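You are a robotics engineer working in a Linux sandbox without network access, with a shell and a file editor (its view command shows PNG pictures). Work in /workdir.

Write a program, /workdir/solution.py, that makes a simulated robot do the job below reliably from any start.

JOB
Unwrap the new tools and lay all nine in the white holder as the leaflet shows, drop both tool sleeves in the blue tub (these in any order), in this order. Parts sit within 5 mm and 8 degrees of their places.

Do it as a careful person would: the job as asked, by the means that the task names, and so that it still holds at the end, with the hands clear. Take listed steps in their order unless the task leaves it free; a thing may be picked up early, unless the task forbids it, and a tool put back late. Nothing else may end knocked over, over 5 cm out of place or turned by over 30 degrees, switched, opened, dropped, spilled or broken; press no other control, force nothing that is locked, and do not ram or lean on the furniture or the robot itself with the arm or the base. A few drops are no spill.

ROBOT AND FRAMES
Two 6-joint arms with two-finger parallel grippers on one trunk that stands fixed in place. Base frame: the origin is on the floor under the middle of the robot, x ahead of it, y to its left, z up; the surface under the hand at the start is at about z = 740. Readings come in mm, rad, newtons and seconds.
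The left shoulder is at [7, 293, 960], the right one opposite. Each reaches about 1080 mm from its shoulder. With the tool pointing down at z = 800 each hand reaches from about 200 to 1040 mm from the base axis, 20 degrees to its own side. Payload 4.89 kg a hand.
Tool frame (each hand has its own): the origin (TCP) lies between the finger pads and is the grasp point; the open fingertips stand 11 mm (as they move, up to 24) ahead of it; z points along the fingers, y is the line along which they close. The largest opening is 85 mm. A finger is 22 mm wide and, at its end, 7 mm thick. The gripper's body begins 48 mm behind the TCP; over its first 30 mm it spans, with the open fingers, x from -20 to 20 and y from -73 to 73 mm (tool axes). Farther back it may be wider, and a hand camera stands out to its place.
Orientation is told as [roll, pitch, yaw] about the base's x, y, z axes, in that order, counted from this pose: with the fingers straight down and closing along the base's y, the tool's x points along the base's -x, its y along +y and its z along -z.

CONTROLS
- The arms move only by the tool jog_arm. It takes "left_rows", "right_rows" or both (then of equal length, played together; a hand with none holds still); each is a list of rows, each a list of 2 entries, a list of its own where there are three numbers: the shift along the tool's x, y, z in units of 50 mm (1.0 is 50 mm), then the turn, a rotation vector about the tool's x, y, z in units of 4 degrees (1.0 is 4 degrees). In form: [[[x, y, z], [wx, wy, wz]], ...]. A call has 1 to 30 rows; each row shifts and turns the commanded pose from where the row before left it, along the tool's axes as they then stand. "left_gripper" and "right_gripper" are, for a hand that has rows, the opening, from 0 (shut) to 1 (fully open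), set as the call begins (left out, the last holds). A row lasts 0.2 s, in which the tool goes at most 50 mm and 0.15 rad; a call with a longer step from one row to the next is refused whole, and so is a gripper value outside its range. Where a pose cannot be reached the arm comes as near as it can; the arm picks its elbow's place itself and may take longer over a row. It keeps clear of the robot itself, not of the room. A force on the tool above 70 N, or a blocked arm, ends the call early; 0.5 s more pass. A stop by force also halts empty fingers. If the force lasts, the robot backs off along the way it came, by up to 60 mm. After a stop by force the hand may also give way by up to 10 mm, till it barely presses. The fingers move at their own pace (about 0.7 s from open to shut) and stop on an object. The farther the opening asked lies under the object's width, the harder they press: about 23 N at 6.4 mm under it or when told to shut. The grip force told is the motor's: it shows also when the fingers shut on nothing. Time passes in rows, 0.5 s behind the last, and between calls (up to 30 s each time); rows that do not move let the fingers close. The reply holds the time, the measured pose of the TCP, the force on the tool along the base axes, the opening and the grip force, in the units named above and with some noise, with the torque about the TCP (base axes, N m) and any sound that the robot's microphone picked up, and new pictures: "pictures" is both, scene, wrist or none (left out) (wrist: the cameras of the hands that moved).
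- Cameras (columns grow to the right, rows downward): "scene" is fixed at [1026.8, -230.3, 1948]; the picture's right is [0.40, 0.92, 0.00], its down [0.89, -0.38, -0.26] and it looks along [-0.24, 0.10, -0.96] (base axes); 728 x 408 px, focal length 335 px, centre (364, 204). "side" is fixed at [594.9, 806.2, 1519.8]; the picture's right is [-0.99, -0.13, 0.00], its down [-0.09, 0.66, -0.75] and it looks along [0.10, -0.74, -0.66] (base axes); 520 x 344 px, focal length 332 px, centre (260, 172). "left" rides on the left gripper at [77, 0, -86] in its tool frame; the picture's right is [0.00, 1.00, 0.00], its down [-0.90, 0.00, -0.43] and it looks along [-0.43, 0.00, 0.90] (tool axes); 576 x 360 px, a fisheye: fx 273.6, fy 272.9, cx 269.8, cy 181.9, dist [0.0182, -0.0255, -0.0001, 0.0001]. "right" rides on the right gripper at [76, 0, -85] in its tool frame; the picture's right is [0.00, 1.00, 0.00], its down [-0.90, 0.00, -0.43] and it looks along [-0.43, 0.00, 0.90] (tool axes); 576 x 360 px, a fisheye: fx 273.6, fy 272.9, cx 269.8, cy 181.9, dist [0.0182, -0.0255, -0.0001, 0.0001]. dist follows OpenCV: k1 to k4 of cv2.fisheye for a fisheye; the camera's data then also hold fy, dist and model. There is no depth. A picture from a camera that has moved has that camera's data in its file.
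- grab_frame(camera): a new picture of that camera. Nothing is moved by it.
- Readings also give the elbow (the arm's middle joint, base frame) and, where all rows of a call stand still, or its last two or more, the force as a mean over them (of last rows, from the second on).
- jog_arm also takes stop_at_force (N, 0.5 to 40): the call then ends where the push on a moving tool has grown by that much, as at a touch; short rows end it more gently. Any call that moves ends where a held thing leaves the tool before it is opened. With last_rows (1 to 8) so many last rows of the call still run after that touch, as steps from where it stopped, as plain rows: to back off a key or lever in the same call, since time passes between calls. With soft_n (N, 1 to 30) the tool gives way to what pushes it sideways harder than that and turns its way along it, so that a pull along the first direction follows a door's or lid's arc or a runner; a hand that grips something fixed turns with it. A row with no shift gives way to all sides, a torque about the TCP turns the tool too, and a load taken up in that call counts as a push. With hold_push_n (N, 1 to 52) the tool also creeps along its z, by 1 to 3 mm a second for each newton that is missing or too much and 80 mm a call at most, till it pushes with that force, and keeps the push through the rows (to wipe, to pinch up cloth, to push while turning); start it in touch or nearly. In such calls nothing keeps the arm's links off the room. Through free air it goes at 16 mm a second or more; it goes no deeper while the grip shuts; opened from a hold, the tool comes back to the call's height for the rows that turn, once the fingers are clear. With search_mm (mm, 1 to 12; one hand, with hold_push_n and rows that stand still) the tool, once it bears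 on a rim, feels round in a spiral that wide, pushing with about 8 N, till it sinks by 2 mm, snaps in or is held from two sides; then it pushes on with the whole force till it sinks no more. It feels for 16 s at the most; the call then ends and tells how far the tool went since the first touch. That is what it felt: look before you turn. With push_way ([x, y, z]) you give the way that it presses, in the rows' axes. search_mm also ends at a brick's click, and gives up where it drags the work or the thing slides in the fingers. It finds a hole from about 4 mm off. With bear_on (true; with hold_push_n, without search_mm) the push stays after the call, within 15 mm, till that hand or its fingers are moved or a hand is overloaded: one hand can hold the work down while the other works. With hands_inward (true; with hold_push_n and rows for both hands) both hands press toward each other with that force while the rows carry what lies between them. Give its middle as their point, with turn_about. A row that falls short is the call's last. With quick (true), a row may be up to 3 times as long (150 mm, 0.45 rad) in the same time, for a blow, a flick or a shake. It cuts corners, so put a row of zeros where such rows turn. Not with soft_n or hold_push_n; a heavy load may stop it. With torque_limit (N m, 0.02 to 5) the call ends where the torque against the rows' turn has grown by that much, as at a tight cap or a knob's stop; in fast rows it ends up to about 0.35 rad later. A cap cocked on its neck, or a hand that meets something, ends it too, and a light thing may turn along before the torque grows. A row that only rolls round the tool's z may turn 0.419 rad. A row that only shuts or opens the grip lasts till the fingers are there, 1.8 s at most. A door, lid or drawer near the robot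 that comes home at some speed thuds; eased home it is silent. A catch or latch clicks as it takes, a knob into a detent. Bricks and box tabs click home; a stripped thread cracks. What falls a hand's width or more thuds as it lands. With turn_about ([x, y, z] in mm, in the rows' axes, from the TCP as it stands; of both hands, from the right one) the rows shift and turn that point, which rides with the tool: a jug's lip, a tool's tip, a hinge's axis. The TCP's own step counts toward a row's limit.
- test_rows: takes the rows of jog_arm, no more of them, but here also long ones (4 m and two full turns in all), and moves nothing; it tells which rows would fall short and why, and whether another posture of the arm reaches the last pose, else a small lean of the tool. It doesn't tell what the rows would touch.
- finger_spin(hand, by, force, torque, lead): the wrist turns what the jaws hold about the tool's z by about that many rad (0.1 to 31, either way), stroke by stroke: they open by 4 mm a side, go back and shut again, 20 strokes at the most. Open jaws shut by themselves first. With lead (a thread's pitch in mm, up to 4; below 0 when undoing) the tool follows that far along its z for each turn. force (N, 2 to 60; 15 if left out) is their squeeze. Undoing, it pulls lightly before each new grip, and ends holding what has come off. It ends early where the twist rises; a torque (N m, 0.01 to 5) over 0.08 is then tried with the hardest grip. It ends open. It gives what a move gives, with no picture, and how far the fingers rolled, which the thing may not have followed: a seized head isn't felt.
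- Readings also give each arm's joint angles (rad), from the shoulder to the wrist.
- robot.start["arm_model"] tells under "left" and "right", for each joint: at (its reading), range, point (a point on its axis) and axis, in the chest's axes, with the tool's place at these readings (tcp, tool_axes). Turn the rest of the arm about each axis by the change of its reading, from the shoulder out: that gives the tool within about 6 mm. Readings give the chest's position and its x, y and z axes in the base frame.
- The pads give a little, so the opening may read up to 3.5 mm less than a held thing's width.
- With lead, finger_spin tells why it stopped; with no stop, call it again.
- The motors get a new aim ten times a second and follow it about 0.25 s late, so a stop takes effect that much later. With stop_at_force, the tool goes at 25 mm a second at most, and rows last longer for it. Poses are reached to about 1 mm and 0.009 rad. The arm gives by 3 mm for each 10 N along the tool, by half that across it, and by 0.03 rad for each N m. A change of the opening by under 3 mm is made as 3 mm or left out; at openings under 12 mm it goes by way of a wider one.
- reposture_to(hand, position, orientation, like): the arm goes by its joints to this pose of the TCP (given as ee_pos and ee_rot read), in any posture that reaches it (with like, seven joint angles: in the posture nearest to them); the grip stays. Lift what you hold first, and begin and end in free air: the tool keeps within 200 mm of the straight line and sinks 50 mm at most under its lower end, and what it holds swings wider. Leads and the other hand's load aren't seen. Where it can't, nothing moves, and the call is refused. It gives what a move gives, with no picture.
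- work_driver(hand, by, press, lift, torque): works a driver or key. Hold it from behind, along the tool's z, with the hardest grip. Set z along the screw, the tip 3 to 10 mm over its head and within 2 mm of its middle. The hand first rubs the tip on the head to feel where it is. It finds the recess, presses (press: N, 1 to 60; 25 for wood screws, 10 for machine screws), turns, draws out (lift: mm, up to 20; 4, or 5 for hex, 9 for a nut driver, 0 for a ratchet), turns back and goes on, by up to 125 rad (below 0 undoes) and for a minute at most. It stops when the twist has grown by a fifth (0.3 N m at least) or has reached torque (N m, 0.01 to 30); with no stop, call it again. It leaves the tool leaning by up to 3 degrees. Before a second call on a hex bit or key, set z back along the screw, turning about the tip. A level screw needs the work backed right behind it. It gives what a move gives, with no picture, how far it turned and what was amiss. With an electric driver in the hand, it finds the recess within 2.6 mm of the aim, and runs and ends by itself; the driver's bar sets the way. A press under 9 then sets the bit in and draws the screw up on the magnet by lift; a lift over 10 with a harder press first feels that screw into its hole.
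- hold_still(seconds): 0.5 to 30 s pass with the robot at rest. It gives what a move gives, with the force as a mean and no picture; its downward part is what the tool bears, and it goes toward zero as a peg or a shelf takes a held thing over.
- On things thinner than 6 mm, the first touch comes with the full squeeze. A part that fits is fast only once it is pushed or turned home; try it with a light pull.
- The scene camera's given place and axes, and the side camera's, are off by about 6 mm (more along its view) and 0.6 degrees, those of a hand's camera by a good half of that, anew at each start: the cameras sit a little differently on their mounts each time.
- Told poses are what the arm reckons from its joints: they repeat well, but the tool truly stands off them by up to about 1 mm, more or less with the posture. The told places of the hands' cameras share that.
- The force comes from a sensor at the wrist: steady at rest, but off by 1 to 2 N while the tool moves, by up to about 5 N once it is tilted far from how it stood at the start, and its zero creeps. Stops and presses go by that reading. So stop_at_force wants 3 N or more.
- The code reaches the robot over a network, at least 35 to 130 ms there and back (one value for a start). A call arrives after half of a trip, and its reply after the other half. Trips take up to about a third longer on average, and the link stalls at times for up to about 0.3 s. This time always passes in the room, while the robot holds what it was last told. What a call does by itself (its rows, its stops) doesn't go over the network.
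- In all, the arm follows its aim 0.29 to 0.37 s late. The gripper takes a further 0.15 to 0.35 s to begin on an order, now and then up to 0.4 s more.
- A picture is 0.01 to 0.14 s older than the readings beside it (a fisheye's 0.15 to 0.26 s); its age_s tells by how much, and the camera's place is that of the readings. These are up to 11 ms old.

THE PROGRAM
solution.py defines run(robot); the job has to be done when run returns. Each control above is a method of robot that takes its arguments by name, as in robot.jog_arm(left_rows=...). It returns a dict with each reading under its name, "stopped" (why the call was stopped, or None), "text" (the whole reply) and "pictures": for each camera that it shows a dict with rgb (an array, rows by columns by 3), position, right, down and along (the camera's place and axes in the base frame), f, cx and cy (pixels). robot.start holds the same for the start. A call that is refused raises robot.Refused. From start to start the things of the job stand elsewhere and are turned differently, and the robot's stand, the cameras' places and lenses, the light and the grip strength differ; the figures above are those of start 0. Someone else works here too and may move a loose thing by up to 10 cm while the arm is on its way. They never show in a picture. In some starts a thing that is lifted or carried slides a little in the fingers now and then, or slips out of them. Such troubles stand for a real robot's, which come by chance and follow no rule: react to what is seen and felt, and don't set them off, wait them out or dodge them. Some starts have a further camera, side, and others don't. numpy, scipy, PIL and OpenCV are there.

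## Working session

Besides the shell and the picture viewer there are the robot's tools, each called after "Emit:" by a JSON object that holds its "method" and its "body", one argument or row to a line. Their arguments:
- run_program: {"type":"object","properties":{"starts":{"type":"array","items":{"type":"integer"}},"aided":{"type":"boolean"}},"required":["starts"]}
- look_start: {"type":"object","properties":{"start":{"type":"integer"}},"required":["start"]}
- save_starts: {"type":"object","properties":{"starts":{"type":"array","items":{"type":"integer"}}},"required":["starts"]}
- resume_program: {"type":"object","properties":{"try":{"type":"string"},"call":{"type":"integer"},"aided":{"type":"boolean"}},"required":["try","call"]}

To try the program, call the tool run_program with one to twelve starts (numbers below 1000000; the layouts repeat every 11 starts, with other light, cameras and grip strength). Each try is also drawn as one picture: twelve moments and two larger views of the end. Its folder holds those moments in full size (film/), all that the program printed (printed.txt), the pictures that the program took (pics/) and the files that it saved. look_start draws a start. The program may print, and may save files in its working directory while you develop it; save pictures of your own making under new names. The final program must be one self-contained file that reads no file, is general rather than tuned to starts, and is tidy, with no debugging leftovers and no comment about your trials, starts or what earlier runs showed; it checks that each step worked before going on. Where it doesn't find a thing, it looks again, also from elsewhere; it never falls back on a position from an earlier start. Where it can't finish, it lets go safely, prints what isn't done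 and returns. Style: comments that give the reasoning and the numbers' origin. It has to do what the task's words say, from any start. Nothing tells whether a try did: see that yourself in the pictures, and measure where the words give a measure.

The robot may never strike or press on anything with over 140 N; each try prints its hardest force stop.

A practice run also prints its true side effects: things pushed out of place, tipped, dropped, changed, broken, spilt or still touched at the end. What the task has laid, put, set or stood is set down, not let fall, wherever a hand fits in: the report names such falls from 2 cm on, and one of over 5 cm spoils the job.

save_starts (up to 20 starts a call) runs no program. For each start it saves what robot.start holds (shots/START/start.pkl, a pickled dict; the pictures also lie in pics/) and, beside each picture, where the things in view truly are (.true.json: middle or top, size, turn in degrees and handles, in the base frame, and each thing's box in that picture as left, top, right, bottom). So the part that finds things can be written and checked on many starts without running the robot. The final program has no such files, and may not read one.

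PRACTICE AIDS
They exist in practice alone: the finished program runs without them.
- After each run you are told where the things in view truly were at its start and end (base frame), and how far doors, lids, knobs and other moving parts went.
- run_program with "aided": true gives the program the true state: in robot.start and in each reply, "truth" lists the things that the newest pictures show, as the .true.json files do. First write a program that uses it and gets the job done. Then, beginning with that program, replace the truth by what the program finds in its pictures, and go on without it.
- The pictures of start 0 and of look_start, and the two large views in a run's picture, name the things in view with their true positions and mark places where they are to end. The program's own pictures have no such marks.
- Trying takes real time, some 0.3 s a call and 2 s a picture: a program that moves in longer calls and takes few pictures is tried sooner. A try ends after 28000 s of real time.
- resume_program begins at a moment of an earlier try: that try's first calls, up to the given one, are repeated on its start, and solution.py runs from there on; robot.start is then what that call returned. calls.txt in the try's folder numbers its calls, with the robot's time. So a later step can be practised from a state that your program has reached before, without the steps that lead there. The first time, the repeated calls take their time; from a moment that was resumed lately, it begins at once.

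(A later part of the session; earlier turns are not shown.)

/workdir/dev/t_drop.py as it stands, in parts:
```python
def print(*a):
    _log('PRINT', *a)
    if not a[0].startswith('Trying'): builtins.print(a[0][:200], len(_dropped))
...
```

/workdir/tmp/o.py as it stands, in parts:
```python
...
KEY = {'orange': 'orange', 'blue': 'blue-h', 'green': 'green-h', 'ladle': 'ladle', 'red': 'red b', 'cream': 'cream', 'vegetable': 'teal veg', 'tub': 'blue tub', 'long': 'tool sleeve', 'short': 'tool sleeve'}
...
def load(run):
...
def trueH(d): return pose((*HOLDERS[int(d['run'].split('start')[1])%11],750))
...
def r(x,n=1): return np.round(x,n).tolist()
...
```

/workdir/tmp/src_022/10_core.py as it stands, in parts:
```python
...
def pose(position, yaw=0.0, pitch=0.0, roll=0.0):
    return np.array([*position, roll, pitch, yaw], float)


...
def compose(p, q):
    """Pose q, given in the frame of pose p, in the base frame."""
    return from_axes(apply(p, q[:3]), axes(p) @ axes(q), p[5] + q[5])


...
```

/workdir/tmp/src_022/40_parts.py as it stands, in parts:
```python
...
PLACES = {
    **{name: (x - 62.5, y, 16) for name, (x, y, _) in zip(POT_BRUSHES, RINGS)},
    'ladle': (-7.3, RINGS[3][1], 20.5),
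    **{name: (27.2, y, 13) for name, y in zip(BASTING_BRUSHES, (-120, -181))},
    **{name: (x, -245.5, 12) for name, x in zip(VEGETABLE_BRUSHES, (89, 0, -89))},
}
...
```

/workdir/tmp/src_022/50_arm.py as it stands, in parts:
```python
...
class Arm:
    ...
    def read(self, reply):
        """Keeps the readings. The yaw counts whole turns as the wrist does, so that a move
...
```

```bash
cd /workdir && cat src/10_core.py src/20_view.py src/30_holder.py
```

```text
"""Unwrap two tools, lay nine tools in the white holder, then drop both sleeves in the blue tub.

Everything is found with the two wrist cameras. The holder is screwed down, so it doubles as a
calibration target for them. Each part is found by its colour and outline, looked at again just
before the grip, measured in the hand, set down by touch and measured once more in its place.

Lengths are in mm and angles in degrees. A pose is [x, y, z, roll, pitch, yaw] in the base frame.
"""
import math
from contextlib import suppress
from dataclasses import dataclass, replace
from functools import cache
from itertools import islice, product

import cv2
import numpy as np
from numpy.lib.stride_tricks import sliding_window_view
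from scipy.ndimage import map_coordinates, maximum_filter1d
from scipy.optimize import least_squares
from scipy.spatial.transform import Rotation

# ----------------------------------------------------------------------------------------------
# Geometry
# ----------------------------------------------------------------------------------------------

DOWN = np.diag([-1.0, 1.0, -1.0])  # the tool's axes at roll = pitch = yaw = 0
UP = np.array([0.0, 0.0, 1.0])


def pose(position, yaw=0.0, pitch=0.0, roll=0.0):
    return np.array([*position, roll, pitch, yaw], float)


def axes(p):
    return Rotation.from_euler('xyz', p[3:], degrees=True).as_matrix()


def apply(p, points):
    """Points given in the frame of pose p, in the base frame."""
    return np.asarray(points, float) @ axes(p).T + p[:3]


def local(p, points):
    return (np.asarray(points, float) - p[:3]) @ axes(p)


def from_axes(position, matrix, yaw_near):
    """The pose with these axes, its yaw counted on from yaw_near without a jump of 360."""
    roll, pitch, yaw = Rotation.from_matrix(matrix).as_euler('xyz', degrees=True)
    return pose(position, yaw_near + wrap(yaw - yaw_near), pitch, roll)


def compose(p, q):
    """Pose q, given in the frame of pose p, in the base frame."""
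    return from_axes(apply(p, q[:3]), axes(p) @ axes(q), p[5] + q[5])


def inverse(p):
    return from_axes(local(p, np.zeros(3)), axes(p).T, -p[5])


def level(p):
    return pose(p[:3], p[5])


def raised(p, height):
    return p + [0, 0, height, 0, 0, 0]


def wrap(angle, period=360.0):
    return (angle + period / 2) % period - period / 2


def heading(yaw):
    return np.array([math.cos(math.radians(yaw)), math.sin(math.radians(yaw)), 0.0])


def bearing(vector):
    return math.degrees(math.atan2(vector[1], vector[0]))


def apart(a, b):
    """Distance as seen from above."""
    return math.hypot(a[0] - b[0], a[1] - b[1])


def ramp(value, zero, one):
    return np.clip((value - zero) / (one - zero), 0, 1)


def blur(image, sigma):
    return cv2.GaussianBlur(image, (0, 0), sigma)


def block(xs, ys, zs):
    return np.array([(x, y, z) for x in xs for y in ys for z in zs], float)


def fingertip(opening):
    """How far the fingertips stand ahead of the TCP. They swing on 57 mm links, which gives the
    stated 11 mm when open and just under 25 mm when shut."""
    return math.sqrt(57.15 ** 2 - (opening / 2 - 4.9) ** 2) - 32.04


def gripper_blocks(opening):
    """The gripper as convex blocks in the tool frame: pad, finger and links of each side, palm."""
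    tip, half = fingertip(opening), opening / 2
    blocks = [block((-20, 20), (-40, 40), (-100, -60))]
    for s in (-1, 1):
        root = block((-11, 11), (s * half, s * (half + 15)), [tip - 38])
        knuckle = block((-12, 12), (s * half, s * (half + 31)), (tip - 46, tip - 60))
        blocks += [np.vstack([block((-11, 11), (s * half, s * (half + 7)), [tip]), root]),
                   np.vstack([root, knuckle]),
                   np.vstack([knuckle, block((-20, 20), (s * 5, s * 60), [-85])])]
    return blocks


# ----------------------------------------------------------------------------------------------
# Pictures
# ----------------------------------------------------------------------------------------------

# Hue and saturation of the coloured things once the holder's plate is taken as white, and how far
# the hue may stray: about half of the way to the next colour in the room.
COLOURS = {'red': (32, 0.8, 11), 'orange': (52, 1.1, 12), 'cream': (71, 0.17, 9),
           'yellow': (78, 0.5, 14), 'bristle': (70, 0.3, 30), 'green': (165, 0.58, 22),
           'teal': (-150, 0.36, 20), 'blue': (-109, 0.8, 20), 'tub': (-109, 0.42, 18)}


class View:
    """One wrist picture with its camera, corrected by `fix` (3 shifts, 3 turns, camera axes)."""

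    def __init__(self, picture, tool, opening, fix, white):
        self.picture, self.tool = picture, tool
        self.rgb = blur(picture['rgb'].astype(np.float32), 0.6) / white.astype(np.float32)
        self.grey = self.rgb.mean(2)
        self.maps = {}
        self.correct(fix)
        # Usable are the pixels inside the lens's circle that the gripper doesn't cover.
        free = np.zeros(self.grey.shape, np.uint8)
        centre = (round(picture['cx']), round(picture['cy']))
        cv2.circle(free, centre, round(1.03 * picture['f']), 1, -1)
        for corners in gripper_blocks(opening):
            pixels = self.project(apply(tool, corners @ DOWN))
            cv2.fillConvexPoly(free, cv2.convexHull(pixels.round().astype(np.int32)), 0)
        self.free = cv2.erode(free, np.ones((5, 5), np.uint8), borderValue=0).astype(np.float32)

    def correct(self, fix):
        told = np.stack([self.picture[k] for k in ('right', 'down', 'along')], 1)
        told = Rotation.from_matrix(told).as_matrix()  # the told axes are rounded
        self.origin = self.picture['position'] + told @ fix[:3]
        self.axes = told @ Rotation.from_rotvec(fix[3:], degrees=True).as_matrix()

    def project(self, points):
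        """Pixels (column, row) of base-frame points, by OpenCV's fisheye model."""
        c = self.picture
        x, y, z = np.moveaxis((points - self.origin) @ self.axes, -1, 0)
        radius = np.hypot(x, y) + 1e-9
        angle = np.arctan2(radius, z)
        # Beyond 1.3 rad, well outside the picture, the polynomial would fold back.
        bend = np.polyval([*c['dist'][::-1], 1], np.minimum(angle, 1.3) ** 2)
        scale = angle * bend / radius
        return np.stack([c['cx'] + c['f'] * x * scale, c['cy'] + c['fy'] * y * scale], -1)

    def sample(self, image, pixels):
        return map_coordinates(image, [pixels[..., 1], pixels[..., 0]], order=1, mode='nearest')

    def strength(self, name):
        """How much each pixel looks like a colour or material, from 0 to 1."""
        if name not in self.maps:
            if name in COLOURS:
                self.maps[name] = self.colour(*COLOURS[name])
            else:
                self.maps[name] = getattr(self, name)()
        return self.maps[name]

    def colour(self, hue, saturation, tolerance):
        red, green, blue = np.moveaxis(self.rgb / (self.grey + 8)[..., None], -1, 0)
        a, b = 0.866 * (red - green), (red + green) / 2 - blue
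        c, s, _ = heading(hue)
        along, across = a * c + b * s, abs(b * c - a * s)
        allowed = 0.03 + np.maximum(along, 0) * math.tan(math.radians(tolerance))
        match = ramp(along / saturation, 0.2, 0.8) * ramp(across / allowed, 1.3, 0.7)
        return match.astype(np.float32)

    def slopes(self):
        level = np.log(self.grey + 15)
        return cv2.Sobel(level, cv2.CV_32F, 1, 0) / 8, cv2.Sobel(level, cv2.CV_32F, 0, 1) / 8

    def steel(self):
        """Polished steel has no colour of its own, but is bordered and crossed by hard edges."""
        return ramp(np.hypot(*self.slopes()), 0.03, 0.09)

    def scrub(self):
        """A vegetable brush from close by, even in the hand's shadow: a teal base, or bristle
        tips that are speckled in every direction (a wall or an edge changes in only one)."""
        x, y = self.slopes()
        xx, xy, yy = blur(x * x, 2), blur(x * y, 2), blur(y * y, 2)
        weakest = np.sqrt(np.maximum((xx + yy) / 2 - np.hypot((xx - yy) / 2, xy), 0))
        return np.maximum(ramp(weakest, 0.008, 0.024), self.strength('teal'))

    def tips(self):
        """A vegetable brush's beige top is redder than its base, its pocket and the table. This
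        is a level without a zero, of use only as a difference; dark specks are closed first."""
        red = cv2.morphologyEx(self.rgb[..., 0], cv2.MORPH_CLOSE, np.ones((3, 3)))
        return 2 * np.log(red + 15)

    def film(self):
        """A sleeve is colourless and, even in shade, over 1.5 times as bright as the table,
        which makes up the darker part of a picture's colourless pixels."""
        red, _, blue = np.moveaxis(self.rgb, -1, 0)
        level, colourless = np.minimum(red, blue), abs(red - blue) < 0.18 * self.grey
        table = np.percentile(level[(self.free > 0) & colourless], 40)
        return ramp(level / table, 1.25, 1.5) * ramp((red - blue) / (self.grey + 1), 0.25, 0.12)

    def overhead(self, image, points):
        """A picture's values at a grid of base-frame points, and where they are really seen."""
        pixels = self.project(points).astype(np.float32)
        seen = cv2.remap(self.free, pixels, None, cv2.INTER_LINEAR) > 0.99
        return cv2.remap(image, pixels, None, cv2.INTER_LINEAR), seen

    def profiles(self, image, pixels, normals, offsets):
        """The image along short lines through pixels, and whether each line is wholly seen."""
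        lines = pixels[:, None] + normals[:, None] * offsets[..., None]
        return self.sample(image, lines), self.sample(self.free, lines).min(1) > 0.99


def grid(frame, xs, ys, step):
    """Base-frame points of a level grid over the ranges xs, ys of a frame; rows run along x."""
    x, y = np.meshgrid(np.arange(*xs, step), np.arange(*ys, step), indexing='ij')
    return apply(frame, np.stack([x, y, 0 * x], -1))


# ----------------------------------------------------------------------------------------------
# The holder. Its frame lies in the middle of the plate's top face, x ahead and y to the left.
# Its sizes were measured in close pictures.
# ----------------------------------------------------------------------------------------------

PLATE = (136.0, 279.0)  # half length, half width
PLATE_THICKNESS = 10.0
RINGS = [(65.2, 224.2, 45.0), (65.2, 128.2, 45.0), (65.2, 32.3, 45.0), (69.2, -53.6, 24.5)]
POCKET_WALL_Y, POCKET_DIVIDER_X = -217.3, 44.5
WALL_HEIGHT = 7.0  # of rings and pockets


def holder_marks():
    """Points on the holder's dark walls (ridges) and on the plate's edge, with their normals."""
    marks = []
    middle = WALL_HEIGHT / 2  # a wall's outline is centred on this height from any side
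    for x, y, radius in RINGS:
        for angle in range(0, 360, 10 if radius > 30 else 20):
            c, s, _ = heading(angle)
            if abs(s) < 0.88:  # where two rings meet they can't be told apart
                marks.append((x + radius * c, y + radius * s, middle, c, s, 0, True))
    for x in (-115, -100, -85, -70, -25, -10, 10, 25, 100, 110, 120):
        marks.append((x, POCKET_WALL_Y, middle, 0, 1, 0, True))
    for s in (-1, 1):
        marks += [(s * POCKET_DIVIDER_X, y, middle, 1, 0, 0, True) for y in (-234, -244, -254)]
        marks += [(s * PLATE[0], y, 0, s, 0, 0, False) for y in range(-180, 251, 20)]
    marks += [(x, PLATE[1], 0, 0, 1, 0, False) for x in range(-110, 111, 20)]
    marks = np.array(marks, float)
    return marks[:, :3], marks[:, 3:6], marks[:, 6] > 0


def search_holder(views, height):
    """The holder's rough pose and a score up to 1, by matching a drawing of it from above."""
    step = 4.0
    points = grid(pose((0, 0, height)), (250, 1250), (-750, 850), step)

    def contrast(image):  # keeps walls and edges, drops the lighting
        return np.tanh((blur(image, 1.0) - blur(image, 4.0)) / 0.12)

    total, count = 0, 0
    for view in views:
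        grey, seen = view.overhead(view.grey, points)
        seen = cv2.erode(seen.astype(np.float32), np.ones((7, 7)))
        total, count = total + contrast(np.log(grey + 5)) * seen, count + seen
    scene = (total / np.maximum(count, 1)).astype(np.float32)

    sheet = grid(pose((0, 0, 0)), (-200, 201), (-340, 341), step)
    best = (None, 0.0)
    for yaw in np.arange(-15, 15.1, 1.5):
        x, y, _ = np.moveaxis(local(pose((0, 0, 0), yaw), sheet), -1, 0)
        wall = np.min([abs(np.hypot(x - cx, y - cy) - r) for cx, cy, r in RINGS]
                      + [abs(y - POCKET_WALL_Y)], 0)
        drawing = ((abs(x) < PLATE[0]) & (abs(y) < PLATE[1])) * ramp(wall, 0, 5)
        match = cv2.matchTemplate(scene, contrast(drawing.astype(np.float32)), cv2.TM_CCORR_NORMED)
        _, score, _, (column, row) = cv2.minMaxLoc(match)
        if score > best[1]:
            centre = points[row + sheet.shape[0] // 2, column + sheet.shape[1] // 2]
            best = (pose(centre, yaw), score)
    return best


def measure_marks(view, holder, slack):
    """Finds the holder's marks within `slack` mm of where they should be in a view. Returns their
    indices, the pixels found and the picture directions along which they were measured."""
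    points, normals, ridge = holder_marks()
    points, normals = apply(holder, points), normals @ axes(holder).T
    pixels = view.project(points)
    tangent = view.project(points + np.cross(normals, UP)) - pixels
    across = tangent[:, ::-1] * [1, -1] / (np.linalg.norm(tangent, axis=1)[:, None] + 1e-9)
    scale = ((view.project(points + normals) - pixels) * across).sum(1)
    across *= np.sign(scale)[:, None]
    wall = 4 * view.picture['f'] / np.linalg.norm(points - view.origin, axis=1)
    reach = slack * abs(scale) + wall + 2
    along = np.linspace(-1, 1, 61)
    grey, seen = view.profiles(view.grey + 1, pixels, across, reach[:, None] * along)
    first, last = grey[:, :5].mean(1)[:, None], grey[:, -5:].mean(1)[:, None]

    # A wall is a dark band between two stretches of equally bright plate.
    shade = grey / (first + (last - first) * (along + 1) / 2)
    dark = ramp(shade, 0.82, 0.62)
    wall_at = (dark * along).sum(1) / (dark.sum(1) + 1e-9)
    is_wall = (shade.min(1) < 0.7) & (abs(np.log(first / last)[:, 0]) < 0.35)
    # An edge is a step down to the table; only edges whose side face is hidden are sharp.
    bright = ramp((grey - last) / np.maximum(first - last, 1), 0.3, 0.7)
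    edge_at = bright.mean(1) * 2 - 1
    is_edge = (last < 0.7 * first)[:, 0] & (((points - view.origin) * normals).sum(1) > 5)

    found = np.flatnonzero(seen & np.where(ridge, is_wall, is_edge))
    pixels = pixels + across * (np.where(ridge, wall_at, edge_at) * reach)[:, None]
    return found, pixels[found], across[found]


def fit_holder(views, holder, fix, slacks):
    """Fits the holder's place and the camera's correction together; views with the hand turned
    tell the two apart. Returns both and the number of marks that agree within a pixel."""
    points = holder_marks()[0]
    spread = np.array([4, 4, 6, 0.5, 0.5, 0.5])  # how far a wrist camera sits off, as stated
    state = np.r_[holder[[0, 1, 5]], fix]

    def unpack(state):
        for view in views:
            view.correct(state[3:])
        return pose((state[0], state[1], holder[2]), state[2])

    for slack in slacks:
        found = [measure_marks(view, unpack(state), slack) for view in views]

        def misses(state):
            marks = apply(unpack(state), points)
            return np.concatenate([((view.project(marks[i]) - pixels) * across).sum(1)
                                   for view, (i, pixels, across) in zip(views, found)]
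                                  + [0.5 * state[3:] / spread])

        state = least_squares(misses, state, loss='soft_l1', f_scale=0.5, max_nfev=12).x
    return unpack(state), state[3:], int((abs(misses(state)[:-6]) < 1).sum())


def plate_colour(views, holder):
    """The camera's colour cast, from the bare strip down the middle of the white plate."""
    strip = grid(holder, (-40, 11), (-80, 260), 10.0)
    colours = [rgb[seen] for rgb, seen in (view.overhead(view.rgb, strip) for view in views)]
    colours = np.vstack(colours) + 1
    return np.median(colours / colours.mean(1, keepdims=True), 0)
```

```bash
cd /workdir && cat src/40_parts.py src/45_sleeves.py
```

```text
# ----------------------------------------------------------------------------------------------
# The parts. A part's frame lies in the middle of its box, with x from the handle to the head.
# Shapes were measured in close pictures; each is a list of (look, corners of a convex piece).
# A piece without a look is not measured: a ferrule mirrors the room, a brush's head is ragged.
# ----------------------------------------------------------------------------------------------

@dataclass
class Kind:
    shape: list
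    size: tuple          # length, width, height
    rest: tuple          # the height of its middle over the table, and its pitch, as it lies there
    period: int = 360    # the turn after which it looks the same
    mark: tuple = None   # a piece whose colour must show too, lest something else be taken for it
    shaded: list = None  # its shape in the hand's shadow, where that needs another look
    grip: tuple = ()     # where the fingertips end on it (x, z)
    width: float = 0     # what the fingers read there
    opening: float = 0   # the opening with which they come down


def oval(x, z, length, width, count=24):
    angle = np.linspace(0, 2 * math.pi, count, endpoint=False)
    return np.stack([x + length * np.cos(angle), width * np.sin(angle), z + 0 * angle], 1)


def loft(look, sections):
    return [(look, np.vstack(pair)) for pair in zip(sections, sections[1:])]


def flat(look, thickness, sections):
    """A flat bar through sections given as (x, half width) or (x, half width, height)."""
    return loft(look, [block([x], (-y, y), sum(z) + np.array([-0.5, 0.5]) * thickness)
                       for x, y, *z in sections])


def pot_brush(colour):
    handle = [oval(0, x, radius, radius, 16)[:, ::-1] for x, radius in
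              ((-86, 8.9), (-60, 9.6), (-30, 9.1), (0, 8.4), (20, 7.7), (25, 5))]
    head = np.vstack([oval(62.5, -13, 34, 34), oval(62.5, 0, 41, 41), oval(62.5, 13, 34, 34)])
    return Kind(loft(colour, handle) + [(None, head)], (205, 80, 33), (14, -4),
                mark=('bristle', head), grip=(0, -11), width=18, opening=42)


def basting_brush(colour):
    handle = ((-73.6, 3), (-69, 7.1), (-62, 9.4), (-52, 10.4), (-35, 9), (-20, 7.4), (-6, 7.8),
              (-1, 10), (6, 17), (12, 21), (26, 21))
    ferrule = flat(None, 12, ((26, 21.5), (44, 21.5)))
    bristles = flat('yellow', 9, ((44, 20.6), (76, 20.6)))
    return Kind(flat(colour, 7, handle) + ferrule + bristles, (147, 43, 12), (6, 0),
                mark=bristles[0], grip=(-18, -4.5), width=19.7, opening=36)


def ladle():
    handle = ((-104, 3, 18.5), (-100, 6.8, 18.5), (-90, 10.3, 18), (-60, 9.5, 15), (-30, 7, 11.5),
              (0, 5.3, 6), (30, 5.2, 1), (49, 8.7, -3))
    bowl = [oval(75.5, z, radius, radius) for z, radius in ((-1, 29.2), (-11, 23), (-19, 10))]
    return Kind(flat('steel', 3, handle) + [('steel', np.vstack(bowl))], (212, 56, 40), (6, -13),
                grip=(0, -4), width=16, opening=36)


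def vegetable_brush():
    top = oval(0, 12, 35.3, 22.4)
    whole = np.vstack([oval(0, -9, 37, 25), oval(0, -1, 39, 24), oval(0, 14, 37, 24)])
    # The fingertips stay 8.5 mm over its underside, clear of a pocket's 7 mm walls.
    return Kind([('tips', top)], (77, 48, 24), (12, 0), 180, mark=('teal', whole),
                shaded=[('scrub', whole)], grip=(0, -3.5), width=46.4, opening=62)


def tub():
    def rim(z, length, width):
        return np.vstack([oval(0, z, 14, 14, 12) + corner for corner in
                          block((14 - length, length - 14), (14 - width, width - 14), [0])])
    outer = np.vstack([rim(42, 133.5, 70), rim(-37.5, 133.5, 66)])
    ends = [outer[outer[:, 0] * side > 0] for side in (-1, 1)]
    # The middle is cut into short pieces, since a fisheye bends long edges.
    middle = [np.vstack([block([x], (-70, 70), [42]), block([x], (-66, 66), [-37.5])])
              for x in np.linspace(-119, 119, 7)]
    return Kind(loft('tub', [ends[0], *middle, ends[1]]), (270, 140, 75), (37.5, 0), 180)


POT_BRUSHES = ('orange pot brush', 'blue pot brush', 'green pot brush')
BASTING_BRUSHES = ('red basting brush', 'cream basting brush')
VEGETABLE_BRUSHES = ('vegetable brush 1', 'vegetable brush 2', 'vegetable brush 3')
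SLEEVES = {'long sleeve': ('ladle',), 'short sleeve': BASTING_BRUSHES}  # and what each can hold
KINDS = {
    **{name: pot_brush(name.split()[0]) for name in POT_BRUSHES},
    **{name: basting_brush(name.split()[0]) for name in BASTING_BRUSHES},
    **dict.fromkeys(VEGETABLE_BRUSHES, vegetable_brush()),
    'ladle': ladle(),
    'tub': tub(),
    'long sleeve': Kind([], (240, 78, 44), (10, 0)),  # these bend, and so have no fixed shape
    'short sleeve': Kind([], (178, 59, 44), (10, 0)),
}

# Where the leaflet shows each part, in its order: the part's middle in the holder's frame. Heads
# are centred in their rings, the other brushes between their stops and walls.
PLACES = {
    **{name: (x - 62.5, y, 16) for name, (x, y, _) in zip(POT_BRUSHES, RINGS)},
    'ladle': (-7.3, RINGS[3][1], 20.5),
    **{name: (27.2, y, 13) for name, y in zip(BASTING_BRUSHES, (-120, -181))},
    **{name: (x, -245.5, 12) for name, x in zip(VEGETABLE_BRUSHES, (89, 0, -89))},
}


# ----------------------------------------------------------------------------------------------
# Finding a part: a rough search from above, then a fit of its outline
# ----------------------------------------------------------------------------------------------

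STEP = 2.0  # of the search's grid


def mosaic(views, look, area):
    """A look over a grid of points, less its usual level, as a mean of all views that see it."""
    total, count = np.zeros(area.shape[:2]), 0
    for view in views:
        values, seen = view.overhead(view.strength(look), area)
        if seen.any():
            total, count = total + (values - np.median(values[seen])) * seen, count + seen
    return (total / np.maximum(count, 1)).astype(np.float32)


def contrast_kernel(pieces, turned, half, rim):
    """Weights that give the mean inside the pieces less the mean of a band, `rim` cells wide,
    round them."""
    inside = np.zeros((2 * half + 1,) * 2, np.uint8)
    for corners in pieces:
        cells = (apply(turned, corners)[:, 1::-1] / STEP + half) * 16
        cv2.fillConvexPoly(inside, cv2.convexHull(cells.astype(np.int32)), 1, shift=4)
    disc = cv2.getStructuringElement(cv2.MORPH_ELLIPSE, (3, 3))
    band = cv2.dilate(inside, disc, iterations=2 + rim) - cv2.dilate(inside, disc, iterations=2)
    return (inside / inside.sum() - band / band.sum()).astype(np.float32)


def search(views, kind, area):
    """Rough poses of a kind of part as (score, pose), best first. `area` is a grid of points."""
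    look = kind.shape[0][0]
    layers = [(mosaic(views, look, area), [corners for own, corners in kind.shape if own == look])]
    if kind.mark:
        layers.append((mosaic(views, kind.mark[0], area), [kind.mark[1]]))
    rim = 25 if kind.size[2] > 60 else 3  # seen from the side, a high thing covers more table
    half = math.ceil(math.hypot(*kind.size[:2]) / 2 / STEP) + rim + 3
    frame_yaw = bearing(area[1, 0] - area[0, 0])
    best, yaws = np.zeros(area.shape[:2], np.float32), np.zeros(area.shape[:2])
    for yaw in range(0, kind.period, 5):
        turned = pose((0, 0, 0), yaw - frame_yaw, kind.rest[1])
        score, *mark = (cv2.filter2D(scene, -1, contrast_kernel(pieces, turned, half, rim),
                                     borderType=cv2.BORDER_CONSTANT) for scene, pieces in layers)
        if mark:  # a vegetable brush shows just a sliver of its base
            score = score * ramp(mark[0], 0.005, 0.03) * (0.7 + 0.3 * mark[0])
        yaws[score > best] = yaw
        best = np.maximum(best, score)
    found = []
    while len(found) < 8 and best.max() > 0.2:
        row, column = np.unravel_index(best.argmax(), best.shape)
        found.append((float(best.max()), pose(area[row, column], yaws[row, column], kind.rest[1])))
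        cv2.circle(best, (int(column), int(row)), round(0.8 * kind.size[1] / STEP), 0, -1)
    return found


def outline(view, shape, at, look):
    """Points every 4 pixels along the outline of a shape's pieces with one look: where they lie
    on the part, and their outward directions in the picture."""
    hulls, cover = [], np.zeros(view.grey.shape, np.uint8)
    for own, corners in shape:
        pixels = view.project(apply(at, corners)).astype(np.float32)
        order = cv2.convexHull(pixels, returnPoints=False)[:, 0]
        cv2.fillConvexPoly(cover, (pixels[order] * 16).astype(np.int32), 1, shift=4)
        if own == look:
            hulls.append((corners[order], pixels[order]))
    points, normals, cover = [], [], cover.astype(np.float32)
    for corners, pixels in hulls:
        sides = np.roll(pixels, -1, 0) - pixels
        lengths = np.linalg.norm(sides, axis=1) + 1e-6
        ends = np.cumsum(lengths)
        marks = np.arange(0, ends[-1], 4.0)
        i = np.searchsorted(ends, marks)
        share = (1 - (ends[i] - marks) / lengths[i])[:, None]
        outward = (sides[:, ::-1] * [1, -1] / lengths[:, None])[i]
        keep = view.sample(cover, pixels[i] + share * sides[i] + 2.5 * outward) < 0.5
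        points.append((corners[i] + share * (np.roll(corners, -1, 0) - corners)[i])[keep])
        normals.append(outward[keep])
    return np.vstack(points), np.vstack(normals)


def outer_peak(rows):
    """For each entry, the highest entry of its row that lies five or more steps farther out."""
    highest = np.maximum.accumulate(rows[:, ::-1], 1)[:, ::-1]
    return np.pad(highest[:, 5:], ((0, 0), (0, 5)))


def measure_outline(view, shape, at, look, slack):
    """Looks for the part's edge within `slack` mm of each outline point. Returns the points, the
    pixels and directions of the edges found, and how many points were in sight at all."""
    points, normals = outline(view, shape, at, look)
    pixels = view.project(apply(at, points))
    reach = max(2.0, slack * view.picture['f'] / np.linalg.norm(at[:3] - view.origin))
    offsets = np.arange(-reach - 3, reach + 3.1, 0.5)
    image = 2 * np.log(view.grey + 15) if look == 'steel' else view.strength(look)
    values, seen = view.profiles(image, pixels, normals, offsets[None])
    means = sliding_window_view(values, 5, axis=1).mean(2)
    fall, where = means[:, :-6] - means[:, 6:], offsets[5:-5]
    if look == 'steel':  # of its many edges, bright or dark, the outermost is the outline
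        fall = abs(fall) / (1 + 10 * (outer_peak(abs(fall)) > 0.4))
    best = (fall * (1 - 0.3 * abs(where) / reach)).argmax(1).clip(1, len(where) - 2)
    before, peak, after = (fall[np.arange(len(best)), best + k] for k in (-1, 0, 1))
    curve = np.minimum(before - 2 * peak + after, -1e-3)
    shift = where[best] + 0.25 * np.clip((before - after) / curve, -2, 2)
    found = seen & (peak > 0.25)
    return points[found], (pixels + normals * shift[:, None])[found], normals[found], seen.sum()


def fit(views, shape, guess, spread, slack):
    """Fits a shape's outline to the views. `spread` tells how far it may be off the guess: along,
    across, up, in roll, pitch and yaw. Returns the pose, and the share of the outline in sight
    that agrees within 1.5 pixels (a glimpse of under 40 points counts as 40)."""
    looks = sorted({look for look, _ in shape if look})
    state, spread, frame = np.zeros(6), np.array(spread, float), axes(level(guess))

    def unpack(state):
        change = state * spread
        return guess + np.r_[frame @ change[:3], change[3:]]

    for limit in (slack, slack, slack / 2, min(slack, 2.5), min(slack, 2.0)):
        found = [(view, *measure_outline(view, shape, unpack(state), look, limit))
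                 for view in views for look in looks]

        def misses(state):
            at = unpack(state)
            return np.concatenate([((view.project(apply(at, points)) - pixels) * normals).sum(1)
                                   for view, points, pixels, normals, _ in found])

        def costs(shifted):
            """Stray edges count for little. The rest err together with the shape and the light,
            so however many there are, they weigh as much as 30 separate ones."""
            pixels = misses(shifted - 1) / (limit / 2)
            soft = np.sign(pixels) * np.sqrt(np.log1p(pixels ** 2) * 30 / max(30, len(pixels)))
            return np.r_[soft * limit / 2, shifted - 1]

        # The solver's first step is as long as its starting point, so that must not be near 0.
        state = least_squares(costs, state + 1, max_nfev=10).x - 1
    agree = (abs(misses(state)) < 1.5).sum()
    return unpack(state), agree / max(40, sum(in_sight for *_, in_sight in found))


# ----------------------------------------------------------------------------------------------
# The sleeves. Their frame lies halfway along them, with x from the closed tip to the mouth.
# ----------------------------------------------------------------------------------------------

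def film_patches(views, area, allowed, bare):
    """The pose and length of each patch of film. Steel and bristles can look like film, so it
    must cover a fifth of a flat sleeve's area where the table is otherwise `bare`."""
    film = ((mosaic(views, 'film', area) > 0.6) & allowed).astype(np.uint8)
    count, labels = cv2.connectedComponents(cv2.morphologyEx(film, cv2.MORPH_OPEN, np.ones((2, 2))))
    for patch in (labels == label for label in range(1, count)):
        if (patch & bare).sum() * STEP ** 2 > 1500:
            points = area[patch]
            offsets = points - points.mean(0)
            axis = np.linalg.svd(offsets, full_matrices=False)[2][0]
            along = offsets @ axis
            middle = (along.min() + along.max()) / 2  # the centroid lies nearer to the wide mouth
            yield (pose(points[abs(along - middle) < 8].mean(0), bearing(-middle * axis)),
                   np.ptp(along))


def film_end(view, frame, half_width):
    """The film that reaches to about a frame's origin from behind, as points (x, y) in it."""
    area = grid(frame, (-45, 30), (-half_width, half_width + 1), 1.0)
    film, seen = view.overhead(view.strength('film'), area)
    _, labels = cv2.connectedComponents((film * seen > 0.5).astype(np.uint8))
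    behind = labels[:15][labels[:15] > 0]
    if len(behind) < 60:
        raise Trouble('the end of the sleeve is not where it was seen')
    return local(frame, area[labels == np.bincount(behind).argmax()])[:, :2]


def find_tip(view, kind, at):
    """Where to pinch the closed tip: 6 mm in, since the tool's handle begins 21 mm in at the
    earliest and a finger is 11 mm wide to either side."""
    frame = compose(at, pose((-kind.size[0] / 2, 0, -6), 180))
    x, y = film_end(view, frame, 40).T
    return pose(apply(frame, (x.max() - 6, y[x > x.max() - 14].mean(), 0)), at[5])


def snag_side(view, kind, at):
    """The side (1 left, -1 right, 0 neither) on which bristles poke through the film behind the
    mouth, while none show in the mouth itself. Such a brush comes along with its sleeve."""
    mouth = compose(at, pose((kind.size[0] / 2, 0, -4)))

    def yellow(xs, ys):
        values, seen = view.overhead(view.strength('yellow'), grid(mouth, xs, ys, 1.0))
        return (values * seen).sum()

    left, right = yellow((-40, 5), (20, 42)), yellow((-40, 5), (-42, -20))
    if max(left, right) < 4 or yellow((0, 25), (-15, 15)) > 25:  # in square mm
        return 0
    return 1 if left > right else -1


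def find_corner(view, kind, at, side):
    """Where to pinch a corner of the mouth: with the 22 mm wide fingers on just its last 6.5 mm,
    so as to miss the brush inside, and 8 mm in from its side, so that both fingers find film."""
    frame = compose(at, pose((kind.size[0] / 2, 0, -6)))
    x, y = (film_end(view, frame, 45) * [1, side]).T
    edge = np.percentile(y[x > x.max() - 30], 99)
    return pose(apply(frame, (x[y > edge - 12].max() + 4.5, side * (edge - 8), 0)), at[5])


def film_at_tub(view, at, holder):
    """The film seen within the tub's rim, and that joined to it beyond the rim, as points."""
    length, width, height = KINDS['tub'].size
    rim = raised(at, height / 2)
    area = grid(rim, (-length, length), (-width - 60, width + 60), STEP)
    # The tub's floor has a sheen as bright as film, but stays blue in it.
    film, seen = view.overhead(view.strength('film') * (1 - view.strength('tub')), area)
    x, y, _ = np.moveaxis(abs(local(rim, area)), -1, 0)
    beyond = np.maximum(x - length / 2, y - width / 2)
    # The white plate may lie right beside the tub, and must not be taken for film.
    ray = area - view.origin
    below = local(holder, area + ray * ((holder[2] - rim[2]) / ray[..., 2:]))
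    plate = (abs(below[..., :2]) < np.add(PLATE, 12)).all(-1) & (beyond > 0)
    _, labels = cv2.connectedComponents(((film * seen > 0.5) & ~plate).astype(np.uint8))
    joined = np.isin(labels, labels[beyond < -8]) & (labels > 0)
    return area[joined & (beyond < 0)], area[joined & (beyond > 6)]
```

```bash
cd /workdir && cat src/50_arm.py src/60_plan.py
```

```text
# ----------------------------------------------------------------------------------------------
# An arm
# ----------------------------------------------------------------------------------------------

class Trouble(Exception):
    """A step did not work. The caller frees the hand, looks again and tries anew."""


class Missing(Trouble):
    """A thing was not seen from anywhere, so that trying again is of no use."""


class Arm:
    # From arm_model: the tool's length, the wrist's middle link and its offset from the arm's
    # plane. The two long links add up to 817 mm; 805 leaves the elbow slightly bent.
    TOOL, WRIST, OFFSET, SPAN = 242.0, 100.0, 127.0, 805.0
    TURN = 170.0  # the last joint's range is 175 degrees either way

    def __init__(self, robot, side):
        self.robot, self.side = robot, side
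        self.sign = 1 if side == 'left' else -1
        self.shoulder = (np.array(robot.start['chest position'])
                         + robot.start['arm_model'][side]['point'][0])
        self.fix, self.white = np.zeros(6), np.ones(3)
        self.holder = None  # as this arm measures it; the two arms' reckonings differ a little
        self.shut = False
        self.read(robot.start)

    def read(self, reply):
        """Keeps the readings. The yaw counts whole turns as the wrist does, so that a move
        between two poses never winds it past its stop."""
        joints = reply[f'{self.side}_joint angles']
        wound = self.sign * math.degrees(joints[-1] - joints[0])
        roll, pitch, yaw = np.degrees(reply[f'{self.side}_ee_rot'])
        self.pose = pose(reply[f'{self.side}_ee_pos'], wound + wrap(yaw - wound), pitch, roll)
        self.width = reply[f'{self.side}_width']
        return reply

    @property
    def table(self):
        return self.holder[2] - PLATE_THICKNESS

    @property
    def holding(self):
        """Empty fingers shut to 0; one layer of film reads about 0.7 mm, and two about 1.5."""
        return self.shut and self.width > 0.3

    def stretch(self, tool):
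        """For a tool pose: the distance that the two long links span, the arm's bearing, and
        the last joint's angle."""
        ahead, left, back = axes(tool).T
        wrist = tool[:3] + self.TOOL * back - self.shoulder
        aside = math.asin(min(1, self.OFFSET / math.hypot(*wrist[:2])))
        swing = bearing(wrist) + self.sign * math.degrees(aside)
        normal = heading(swing + 90)
        link = np.cross(normal, back)
        link *= self.WRIST / np.linalg.norm(link)
        span = np.linalg.norm(wrist - link + self.sign * self.OFFSET * normal)
        twist = bearing((link @ ahead, -link @ left))
        return span, swing, tool[5] - swing + wrap(twist - tool[5] + swing)

    def reaches(self, tool):
        span, _, twist = self.stretch(tool)
        return span <= self.SPAN and abs(twist) <= self.TURN

    def drawn_in(self, tool):
        """The pose, moved toward the shoulder as far as the arm needs to reach it."""
        inward = np.r_[heading(bearing(self.shoulder - tool[:3])), 0, 0, 0]
        while self.stretch(tool)[0] > self.SPAN and apart(tool, self.shoulder) > 400:
            tool = tool + 4 * inward
        return tool

    def aimed(self, target, distance):
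        """The tool pose `distance` short of a target, leant outward as far as the reach asks."""
        axis = heading(self.stretch(target)[1] - 90)
        for angle in range(0, 62, 2):
            leant = Rotation.from_rotvec(angle * axis, degrees=True).as_matrix() @ axes(target)
            tool = from_axes(target[:3] + distance * leant[:, 2], leant, target[5])
            if self.stretch(tool)[0] <= self.SPAN:
                break
        return tool

    def wound(self, tool, period=360, limit=180):
        """The pose with that yaw, of those `period` apart, which winds the wrist least."""
        swing = self.stretch(tool)[1]
        return np.r_[tool[:5], swing + np.clip(wrap(tool[5] - swing, period), -limit, limit)]

    def jog(self, rows, opening, **options):
        if opening is not None:
            options[f'{self.side}_gripper'] = min(opening / 85, 1.0)
            self.shut = opening == 0
        return self.read(self.robot.jog_arm(**{f'{self.side}_rows': rows}, **options))['stopped']

    def split(self, targets, step):
        """Straight lines through the targets, as poses at most `step` mm and 7.5 degrees apart."""
        way = [self.pose]
        for target in targets:
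            change = target - way[-1]
            count = max(np.linalg.norm(change[:3]) / step, np.linalg.norm(change[3:]) / 7.5, 1)
            way += list(np.linspace(way[-1], target, math.ceil(count) + 1)[1:])
        return way[1:]

    def follow(self, targets, step, opening=None, **options):
        """Goes through the targets, bending the way inward where it would leave the arm's reach.
        Returns why it stopped, if it did."""
        way = [self.pose] + self.split(map(self.drawn_in, self.split(targets, step)), 48)
        rows = []
        for start, end in zip(way, way[1:]):
            before, after = axes(start) @ DOWN, axes(end) @ DOWN
            turn = Rotation.from_matrix(before.T @ after).as_rotvec(degrees=True)
            rows.append([((end - start)[:3] @ before / 50).tolist(), (turn / 4).tolist()])
        for first in range(0, len(rows), 30):
            stopped = self.jog(rows[first:first + 30], opening, **options)
            if stopped:
                return stopped
            if np.linalg.norm(self.pose - way[min(first + 30, len(rows))]) > 15:
                return 'it fell short'
        return None

    def move(self, *targets, opening=None, step=40.0):
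        stopped = self.follow(targets, step, opening)
        if stopped:
            raise Trouble(f'the {self.side} arm stopped: {stopped}')

    def feel(self, *targets, force=4.0):
        """Goes slowly through the poses, or until a touch. Returns how much of the way is left."""
        self.follow(targets, 4.5, stop_at_force=force)
        return np.linalg.norm(self.pose[:3] - targets[-1][:3])

    def grip(self, opening):
        self.jog([[[0, 0, 0], [0, 0, 0]]], opening)

    def travel(self, target, opening=None):
        """Goes up, across and down. 130 mm over the table, the fingers clear the tub's rim."""
        height = max(self.table + 130, target[2])
        up, across = raised(self.pose, height - self.pose[2]), raised(target, height - target[2])
        ways = ([up] if height > self.pose[2] + 3 else []) + [across]
        ways += [target] if height > target[2] else []
        self.move(*ways, opening=opening)

    def look(self):
        """A picture lags by up to 0.26 s, so the arm first rests for longer than that."""
        self.read(self.robot.hold_still(seconds=0.5))
        return self.view(self.robot.grab_frame(camera=self.side))

    def view(self, reply):
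        return View(reply['pictures'][self.side], self.pose, self.width, self.fix, self.white)


# ----------------------------------------------------------------------------------------------
# Planning grips and ways
# ----------------------------------------------------------------------------------------------

SIDE_TABLE_Y = -615  # where the side table begins, in the holder's frame


class Relief:
    """The heights of obstacles, given as convex pieces, on a grid over both tables."""
    CORNER, CELLS = (200, -1300), (600, 1100)

    def __init__(self, pieces):
        self.heights, self.grown = np.zeros(self.CELLS, np.float32), {}
        for corners in sorted(pieces, key=lambda corners: corners[:, 2].max()):
            hull = cv2.convexHull(np.stack(self.cells(corners)[::-1], 1))
            cv2.fillConvexPoly(self.heights, hull, float(corners[:, 2].max()))

    def cells(self, points):
        cells = np.clip((points[..., :2] - self.CORNER) / STEP + 0.5, 1, self.CELLS) - 1
        return tuple(np.moveaxis(cells.astype(np.int32), -1, 0))

    def under(self, points, margin):
        """The greatest height within `margin` of each point; 0 where nothing stands."""
        if margin not in self.grown:
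            disc = cv2.getStructuringElement(cv2.MORPH_ELLIPSE, (2 * round(margin / STEP) + 1,) * 2)
            self.grown[margin] = cv2.dilate(self.heights, disc)
        return self.grown[margin][self.cells(points)]

    def headroom(self, points, margin):
        """How far a cloud of points (or each of several) must rise to clear all by a margin."""
        return np.maximum(self.under(points, margin) + margin - points[..., 2], 0).max(-1)


def pieces_of(name, at):
    """A tool by its shape; the tub and a sleeve as a plain box."""
    kind = KINDS[name]
    if name not in PLACES:
        return [apply(at, block(*np.outer(kind.size, (-0.5, 0.5))))]
    return [apply(at, corners) for _, corners in kind.shaded or kind.shape]


def fixtures(holder):
    """What stands fixed at the holder: boxes by their ranges of x and y and a height, and rings."""
    boxes = [((-136, 136), (-279, 279), 0),  # the plate
             ((250, 450), (25, 485), 25), ((282, 482), (25, 485), 260)]  # leaflet, leaning back
    boxes += [((-134, 134), (y - 2, y + 2), WALL_HEIGHT) for y in (POCKET_WALL_Y, -273.5)]
    boxes += [((side * x - 3, side * x + 3), (-273.5, POCKET_WALL_Y), WALL_HEIGHT)
              for x in (POCKET_DIVIDER_X, 132) for side in (-1, 1)]
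    # Cradles and end stops, by their range of x, half width and height.
    for names, fittings in ((POT_BRUSHES, [((-65, -52), 17, 22)]),
                            (['ladle'], [((-67, -61), 17, 42)]),
                            (BASTING_BRUSHES, [((-36, -23), 15, 15), ((54, 67), 27, 15),
                                               ((-55, -50), 11, 17), ((104, 109), 11, 17)])):
        boxes += [(xs, np.add(PLACES[name][1], (-half, half)), height)
                  for name in names for xs, half, height in fittings]
    rings = [oval(x, WALL_HEIGHT, radius, radius) + (0, y, 0) for x, y, radius in RINGS]
    pieces = [block(xs, ys, [height]) for xs, ys, height in boxes]
    pieces += [ring[[i - 1, i]] for ring in rings for i in range(len(ring))]
    return [apply(holder, corners) for corners in pieces]


def on_free_top(holder, points, margin=0.0):
    """Which points lie over the work table, or over the side table short of the bin on it, and
    not over the leaflet. The edges were measured from the holder, which is screwed to the table."""
    x, y, _ = np.moveaxis(local(holder, points), -1, 0)
    table = (x < 600 - margin) & (abs(y) < 610 - margin)
    side_table = (x < 70 - margin) & (-1150 < y) & (y < SIDE_TABLE_Y - margin)
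    leaflet = (x > 250 - margin) & (abs(y - 255) < 230 + margin)
    return (x > margin - 180) & (table | side_table) & ~leaflet


def over_plate(holder, points, margin=0.0):
    return (abs(local(holder, points)[..., :2]) < np.add(PLATE, margin)).all(-1)


def cloud(pieces):
    """Points all over convex pieces: their corners, and points on the lines between them."""
    share = np.linspace(0, 0.5, 4)[:, None, None, None]
    points = np.vstack([(c * share + c[:, None] * (1 - share)).reshape(-1, 3) for c in pieces])
    return points[np.unique((points / 4).round(), axis=0, return_index=True)[1]]


@cache
def hand_cloud(*openings):
    """The gripper at one or more openings, with camera and wrist, in the frame of a tool pose."""
    camera, wrist = block((55, 102), (-24, 24), (-115, -68)), block(*[(-45, 45)] * 2, (-260, -100))
    return cloud(sum(map(gripper_blocks, openings), [camera, wrist])) @ DOWN


@cache
def part_cloud(name):
    pieces = pieces_of(name, pose((0, 0, 0)))
    return cloud([corners[::1 + len(corners) // 25] for corners in pieces])


@dataclass
class Grip:
    tool: np.ndarray  # the tool's pose as the fingers close
    width: float
    opening: float
    shortfall: float  # how much higher than meant the table keeps the hand

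    def hindrance(self, arm, relief, margin):
        """By how many mm the hand fails to fit in there; endless if the arm can't rise from it."""
        if not (arm.reaches(self.tool) and arm.reaches(raised(self.tool, 50))):
            return math.inf
        return relief.headroom(apply(self.tool, hand_cloud(self.opening, self.width)), margin)


def grip_at(arm, kind, at, turn=0, pitch=0, roll=0, along=0, rise=0):
    """A grip with the hand turned from the part's direction, leant, and shifted along it and up.
    At a turn of 90 degrees it spans the part's length. The fingertips stay 1.2 mm off the table."""
    width, opening = (kind.width, kind.opening) if turn % 180 == 0 else (kind.size[0] - 1.5, 85)
    tips = apply(at, (kind.grip[0] + along, 0, 0)) + (kind.grip[1] + rise) * UP
    tool = arm.wound(pose(tips, at[5] + turn, pitch, roll))
    tool = compose(tool, pose(fingertip(width) * UP))
    shortfall = max(0, arm.table + 1.2 - apply(tool, hand_cloud(opening, width))[:, 2].min())
    return Grip(raised(tool, shortfall), width, opening, shortfall)


def upright_grip(arm, kind, at, relief, margin=4):
    """The grip for laying a part in the holder: straight down, the camera over the handle."""
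    grips = [grip_at(arm, kind, at, turn) for turn in range(0, 360, kind.period)]
    grips = [grip for grip in grips if not grip.hindrance(arm, relief, margin)]
    return min(grips, key=lambda grip: abs(grip.tool[5]), default=None)


def other_grips(arm, kind, at, relief):
    """Grips for a part that is out of reach, cramped or awkwardly turned, the best first. Pitch
    leaves the pads flat on the part and so counts for less than roll. A grip that may not quite
    fit in counts for much more, but is worth a try, since the hand goes in by touch."""
    short = kind.size[0] < 80
    turns, shifts = ((0, 180, 90, 270), [0]) if short else ((0, 180), (0, -12, -24, -36, -48))
    rated = []
    for choice in product(turns, range(-64, 65, 8), range(-15, 16, 5), shifts, (0, 4)):
        turn, pitch, roll, along, rise = choice
        grip = grip_at(arm, kind, at, *choice)
        cost = (abs(pitch) + 3 * abs(roll) + turn % 180 / 3 + abs(wrap(at[5] + turn)) / 20
                - along / 2 + 3 * rise + 6 * grip.shortfall + 10 * grip.hindrance(arm, relief, 3))
        if cost < math.inf:
            rated.append((cost, grip))
    return [grip for _, grip in sorted(rated, key=lambda pair: pair[0])]


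def free_spots(arm, name, at, relief):
    """Places on the table near a part, from which it could be taken upright, the nearest first."""
    kind, steps = KINDS[name], range(-480, 481, 30)
    choices = product(steps, steps, (0, -45, 45, -90, 90))
    for x, y, turn in sorted(choices, key=lambda c: math.hypot(*c)):
        spot = pose((at[0] + x, at[1] + y, arm.table + kind.rest[0]), at[5] + turn, kind.rest[1])
        points = apply(spot, part_cloud(name))
        if on_free_top(arm.holder, points, 25).all() and not relief.under(points, 20).any():
            grip = upright_grip(arm, kind, spot, relief, 14)
            if grip and arm.stretch(grip.tool)[0] < arm.SPAN - 30:
                yield spot


def carry_way(arm, name, held, end, relief):
    """Tool poses that carry a part to over the pose `end`. A part may slip out at any time, so it
    is kept low: 25 mm over the table, and higher only over higher things. Of a straight way and
    two round a corner, the lowest within reach is taken."""
    points = np.vstack([apply(held, part_cloud(name)), hand_cloud(round(arm.width))])
    start, ways = arm.pose, []
    for share in ((0.5, 0.5), (0, 1), (1, 0)):
        corner = start + (end - start) * np.r_[share, [0.5] * 4]
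        way = np.vstack([np.linspace(a, b, 2 + int(max(apart(a, b) / 18, abs(a - b)[3:].max() / 6)))
                         [:-1] for a, b in ((start, corner), (corner, end))] + [end])
        clouds = np.array([apply(tool, points) for tool in way])
        heights = way[:, 2] + np.maximum(relief.headroom(clouds, 10),
                                         arm.table + 25 - clouds[..., 2].min(1))
        way[:, 2] = maximum_filter1d(heights, 5)  # up early and down late: the arm cuts corners
        ways.append(way)
    return min(ways, key=lambda way: (not all(map(arm.reaches, way)),
                                      way[:, 2].max() + 0.5 * len(way)))
```

```bash
cd /workdir && cat > tmp/shift.py <<'EOF'
exec(open('/workdir/tmp/o.py').read())
run=sys.argv[1]; names=sys.argv[2:]
D=load(run); H=trueH(D[0]); last={}
for d in D:
    for name in names:
        full=next(n for n in PLACES if n.startswith(name)); P=compose(H,pose(PLACES[full]))
        T=[t for t in d['truth'] if KEY[name] in t['name']]
        if not T: continue
        t=T[0]; e=np.r_[np.array(t['centre'])-P[:3], t['yaw'], t['tilt']]
        if name not in last or abs(e-last[name]).max()>0.9:
            if abs(e[:2]).max()<30: print(d['n'], d['hand'], d['subject'], d['stack'][-2:], name, r(e))
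            last[name]=e
EOF
for s in 402 403 410; do echo == $s; python3 tmp/shift.py 022_start$s orange blue green; done
```

```text
== 402
34 left orange pot brush ['put', 'in_hand'] orange [1.3, -0.2, 25.0, 0.0, 0.0]
35 left orange pot brush ['lay', 'inspect'] orange [0.3, -0.2, 0.0, 0.0, 0.0]
38 left blue pot brush ['put', 'in_hand'] blue [0.3, -1.2, 37.0, 1.0, 1.0]
39 left blue pot brush ['lay', 'inspect'] blue [0.3, -0.2, 0.0, -1.0, 0.0]
42 left green pot brush ['lay', 'inspect'] blue [0.3, 0.8, 0.0, 0.0, 0.0]
46 left green pot brush ['lay', 'inspect'] orange [0.3, 3.8, 0.0, 4.0, 0.0]
46 left green pot brush ['lay', 'inspect'] blue [1.3, 0.8, 0.0, 2.0, 0.0]
47 left green pot brush ['put', 'in_hand'] green [0.3, -1.3, 39.0, 0.0, 0.0]
48 left green pot brush ['lay', 'inspect'] green [1.3, -0.3, 0.0, 0.0, 0.0]
== 403
41 left orange pot brush ['put', 'in_hand'] orange [0.3, -0.2, 27.0, 0.0, 2.0]
42 left orange pot brush ['lay', 'inspect'] orange [-0.7, -0.2, 0.0, 0.0, 0.0]
50 left blue pot brush ['put', 'in_hand'] blue [1.3, -0.2, 27.0, 0.0, 0.0]
51 left blue pot brush ['lay', 'inspect'] blue [0.3, -0.2, 0.0, 0.0, 0.0]
54 left green pot brush ['lay', 'inspect'] blue [0.3, 0.8, 0.0, 1.0, 0.0]
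58 left green pot brush ['lay', 'inspect'] orange [0.3, 3.8, 0.0, 4.0, 0.0]
58 left green pot brush ['lay', 'inspect'] blue [0.3, 3.8, 0.0, 4.0, 0.0]
59 left green pot brush ['put', 'in_hand'] green [0.3, -0.3, 34.0, 0.0, 1.0]
60 left green pot brush ['lay', 'inspect'] green [1.3, 0.7, 0.0, 0.0, 0.0]
== 410
37 left orange pot brush ['put', 'in_hand'] orange [-1.7, 0.8, 26.0, 0.0, 3.0]
38 left orange pot brush ['lay', 'inspect'] orange [1.3, 0.8, 0.0, 0.0, 0.0]
41 left blue pot brush ['lay', 'inspect'] orange [2.3, -4.2, 0.0, -4.0, 0.0]
46 left blue pot brush ['put', 'in_hand'] blue [0.3, 0.8, 37.0, 0.0, 1.0]
47 left blue pot brush ['lay', 'inspect'] blue [2.3, 0.8, 0.0, 0.0, 0.0]
50 left green pot brush ['lay', 'inspect'] orange [0.3, -3.2, 0.0, -3.0, 0.0]
57 left green pot brush ['put', 'in_hand'] green [1.3, 1.7, 39.0, 0.0, 1.0]
58 left green pot brush ['lay', 'inspect'] green [1.3, -0.3, 0.0, 0.0, 0.0]
```

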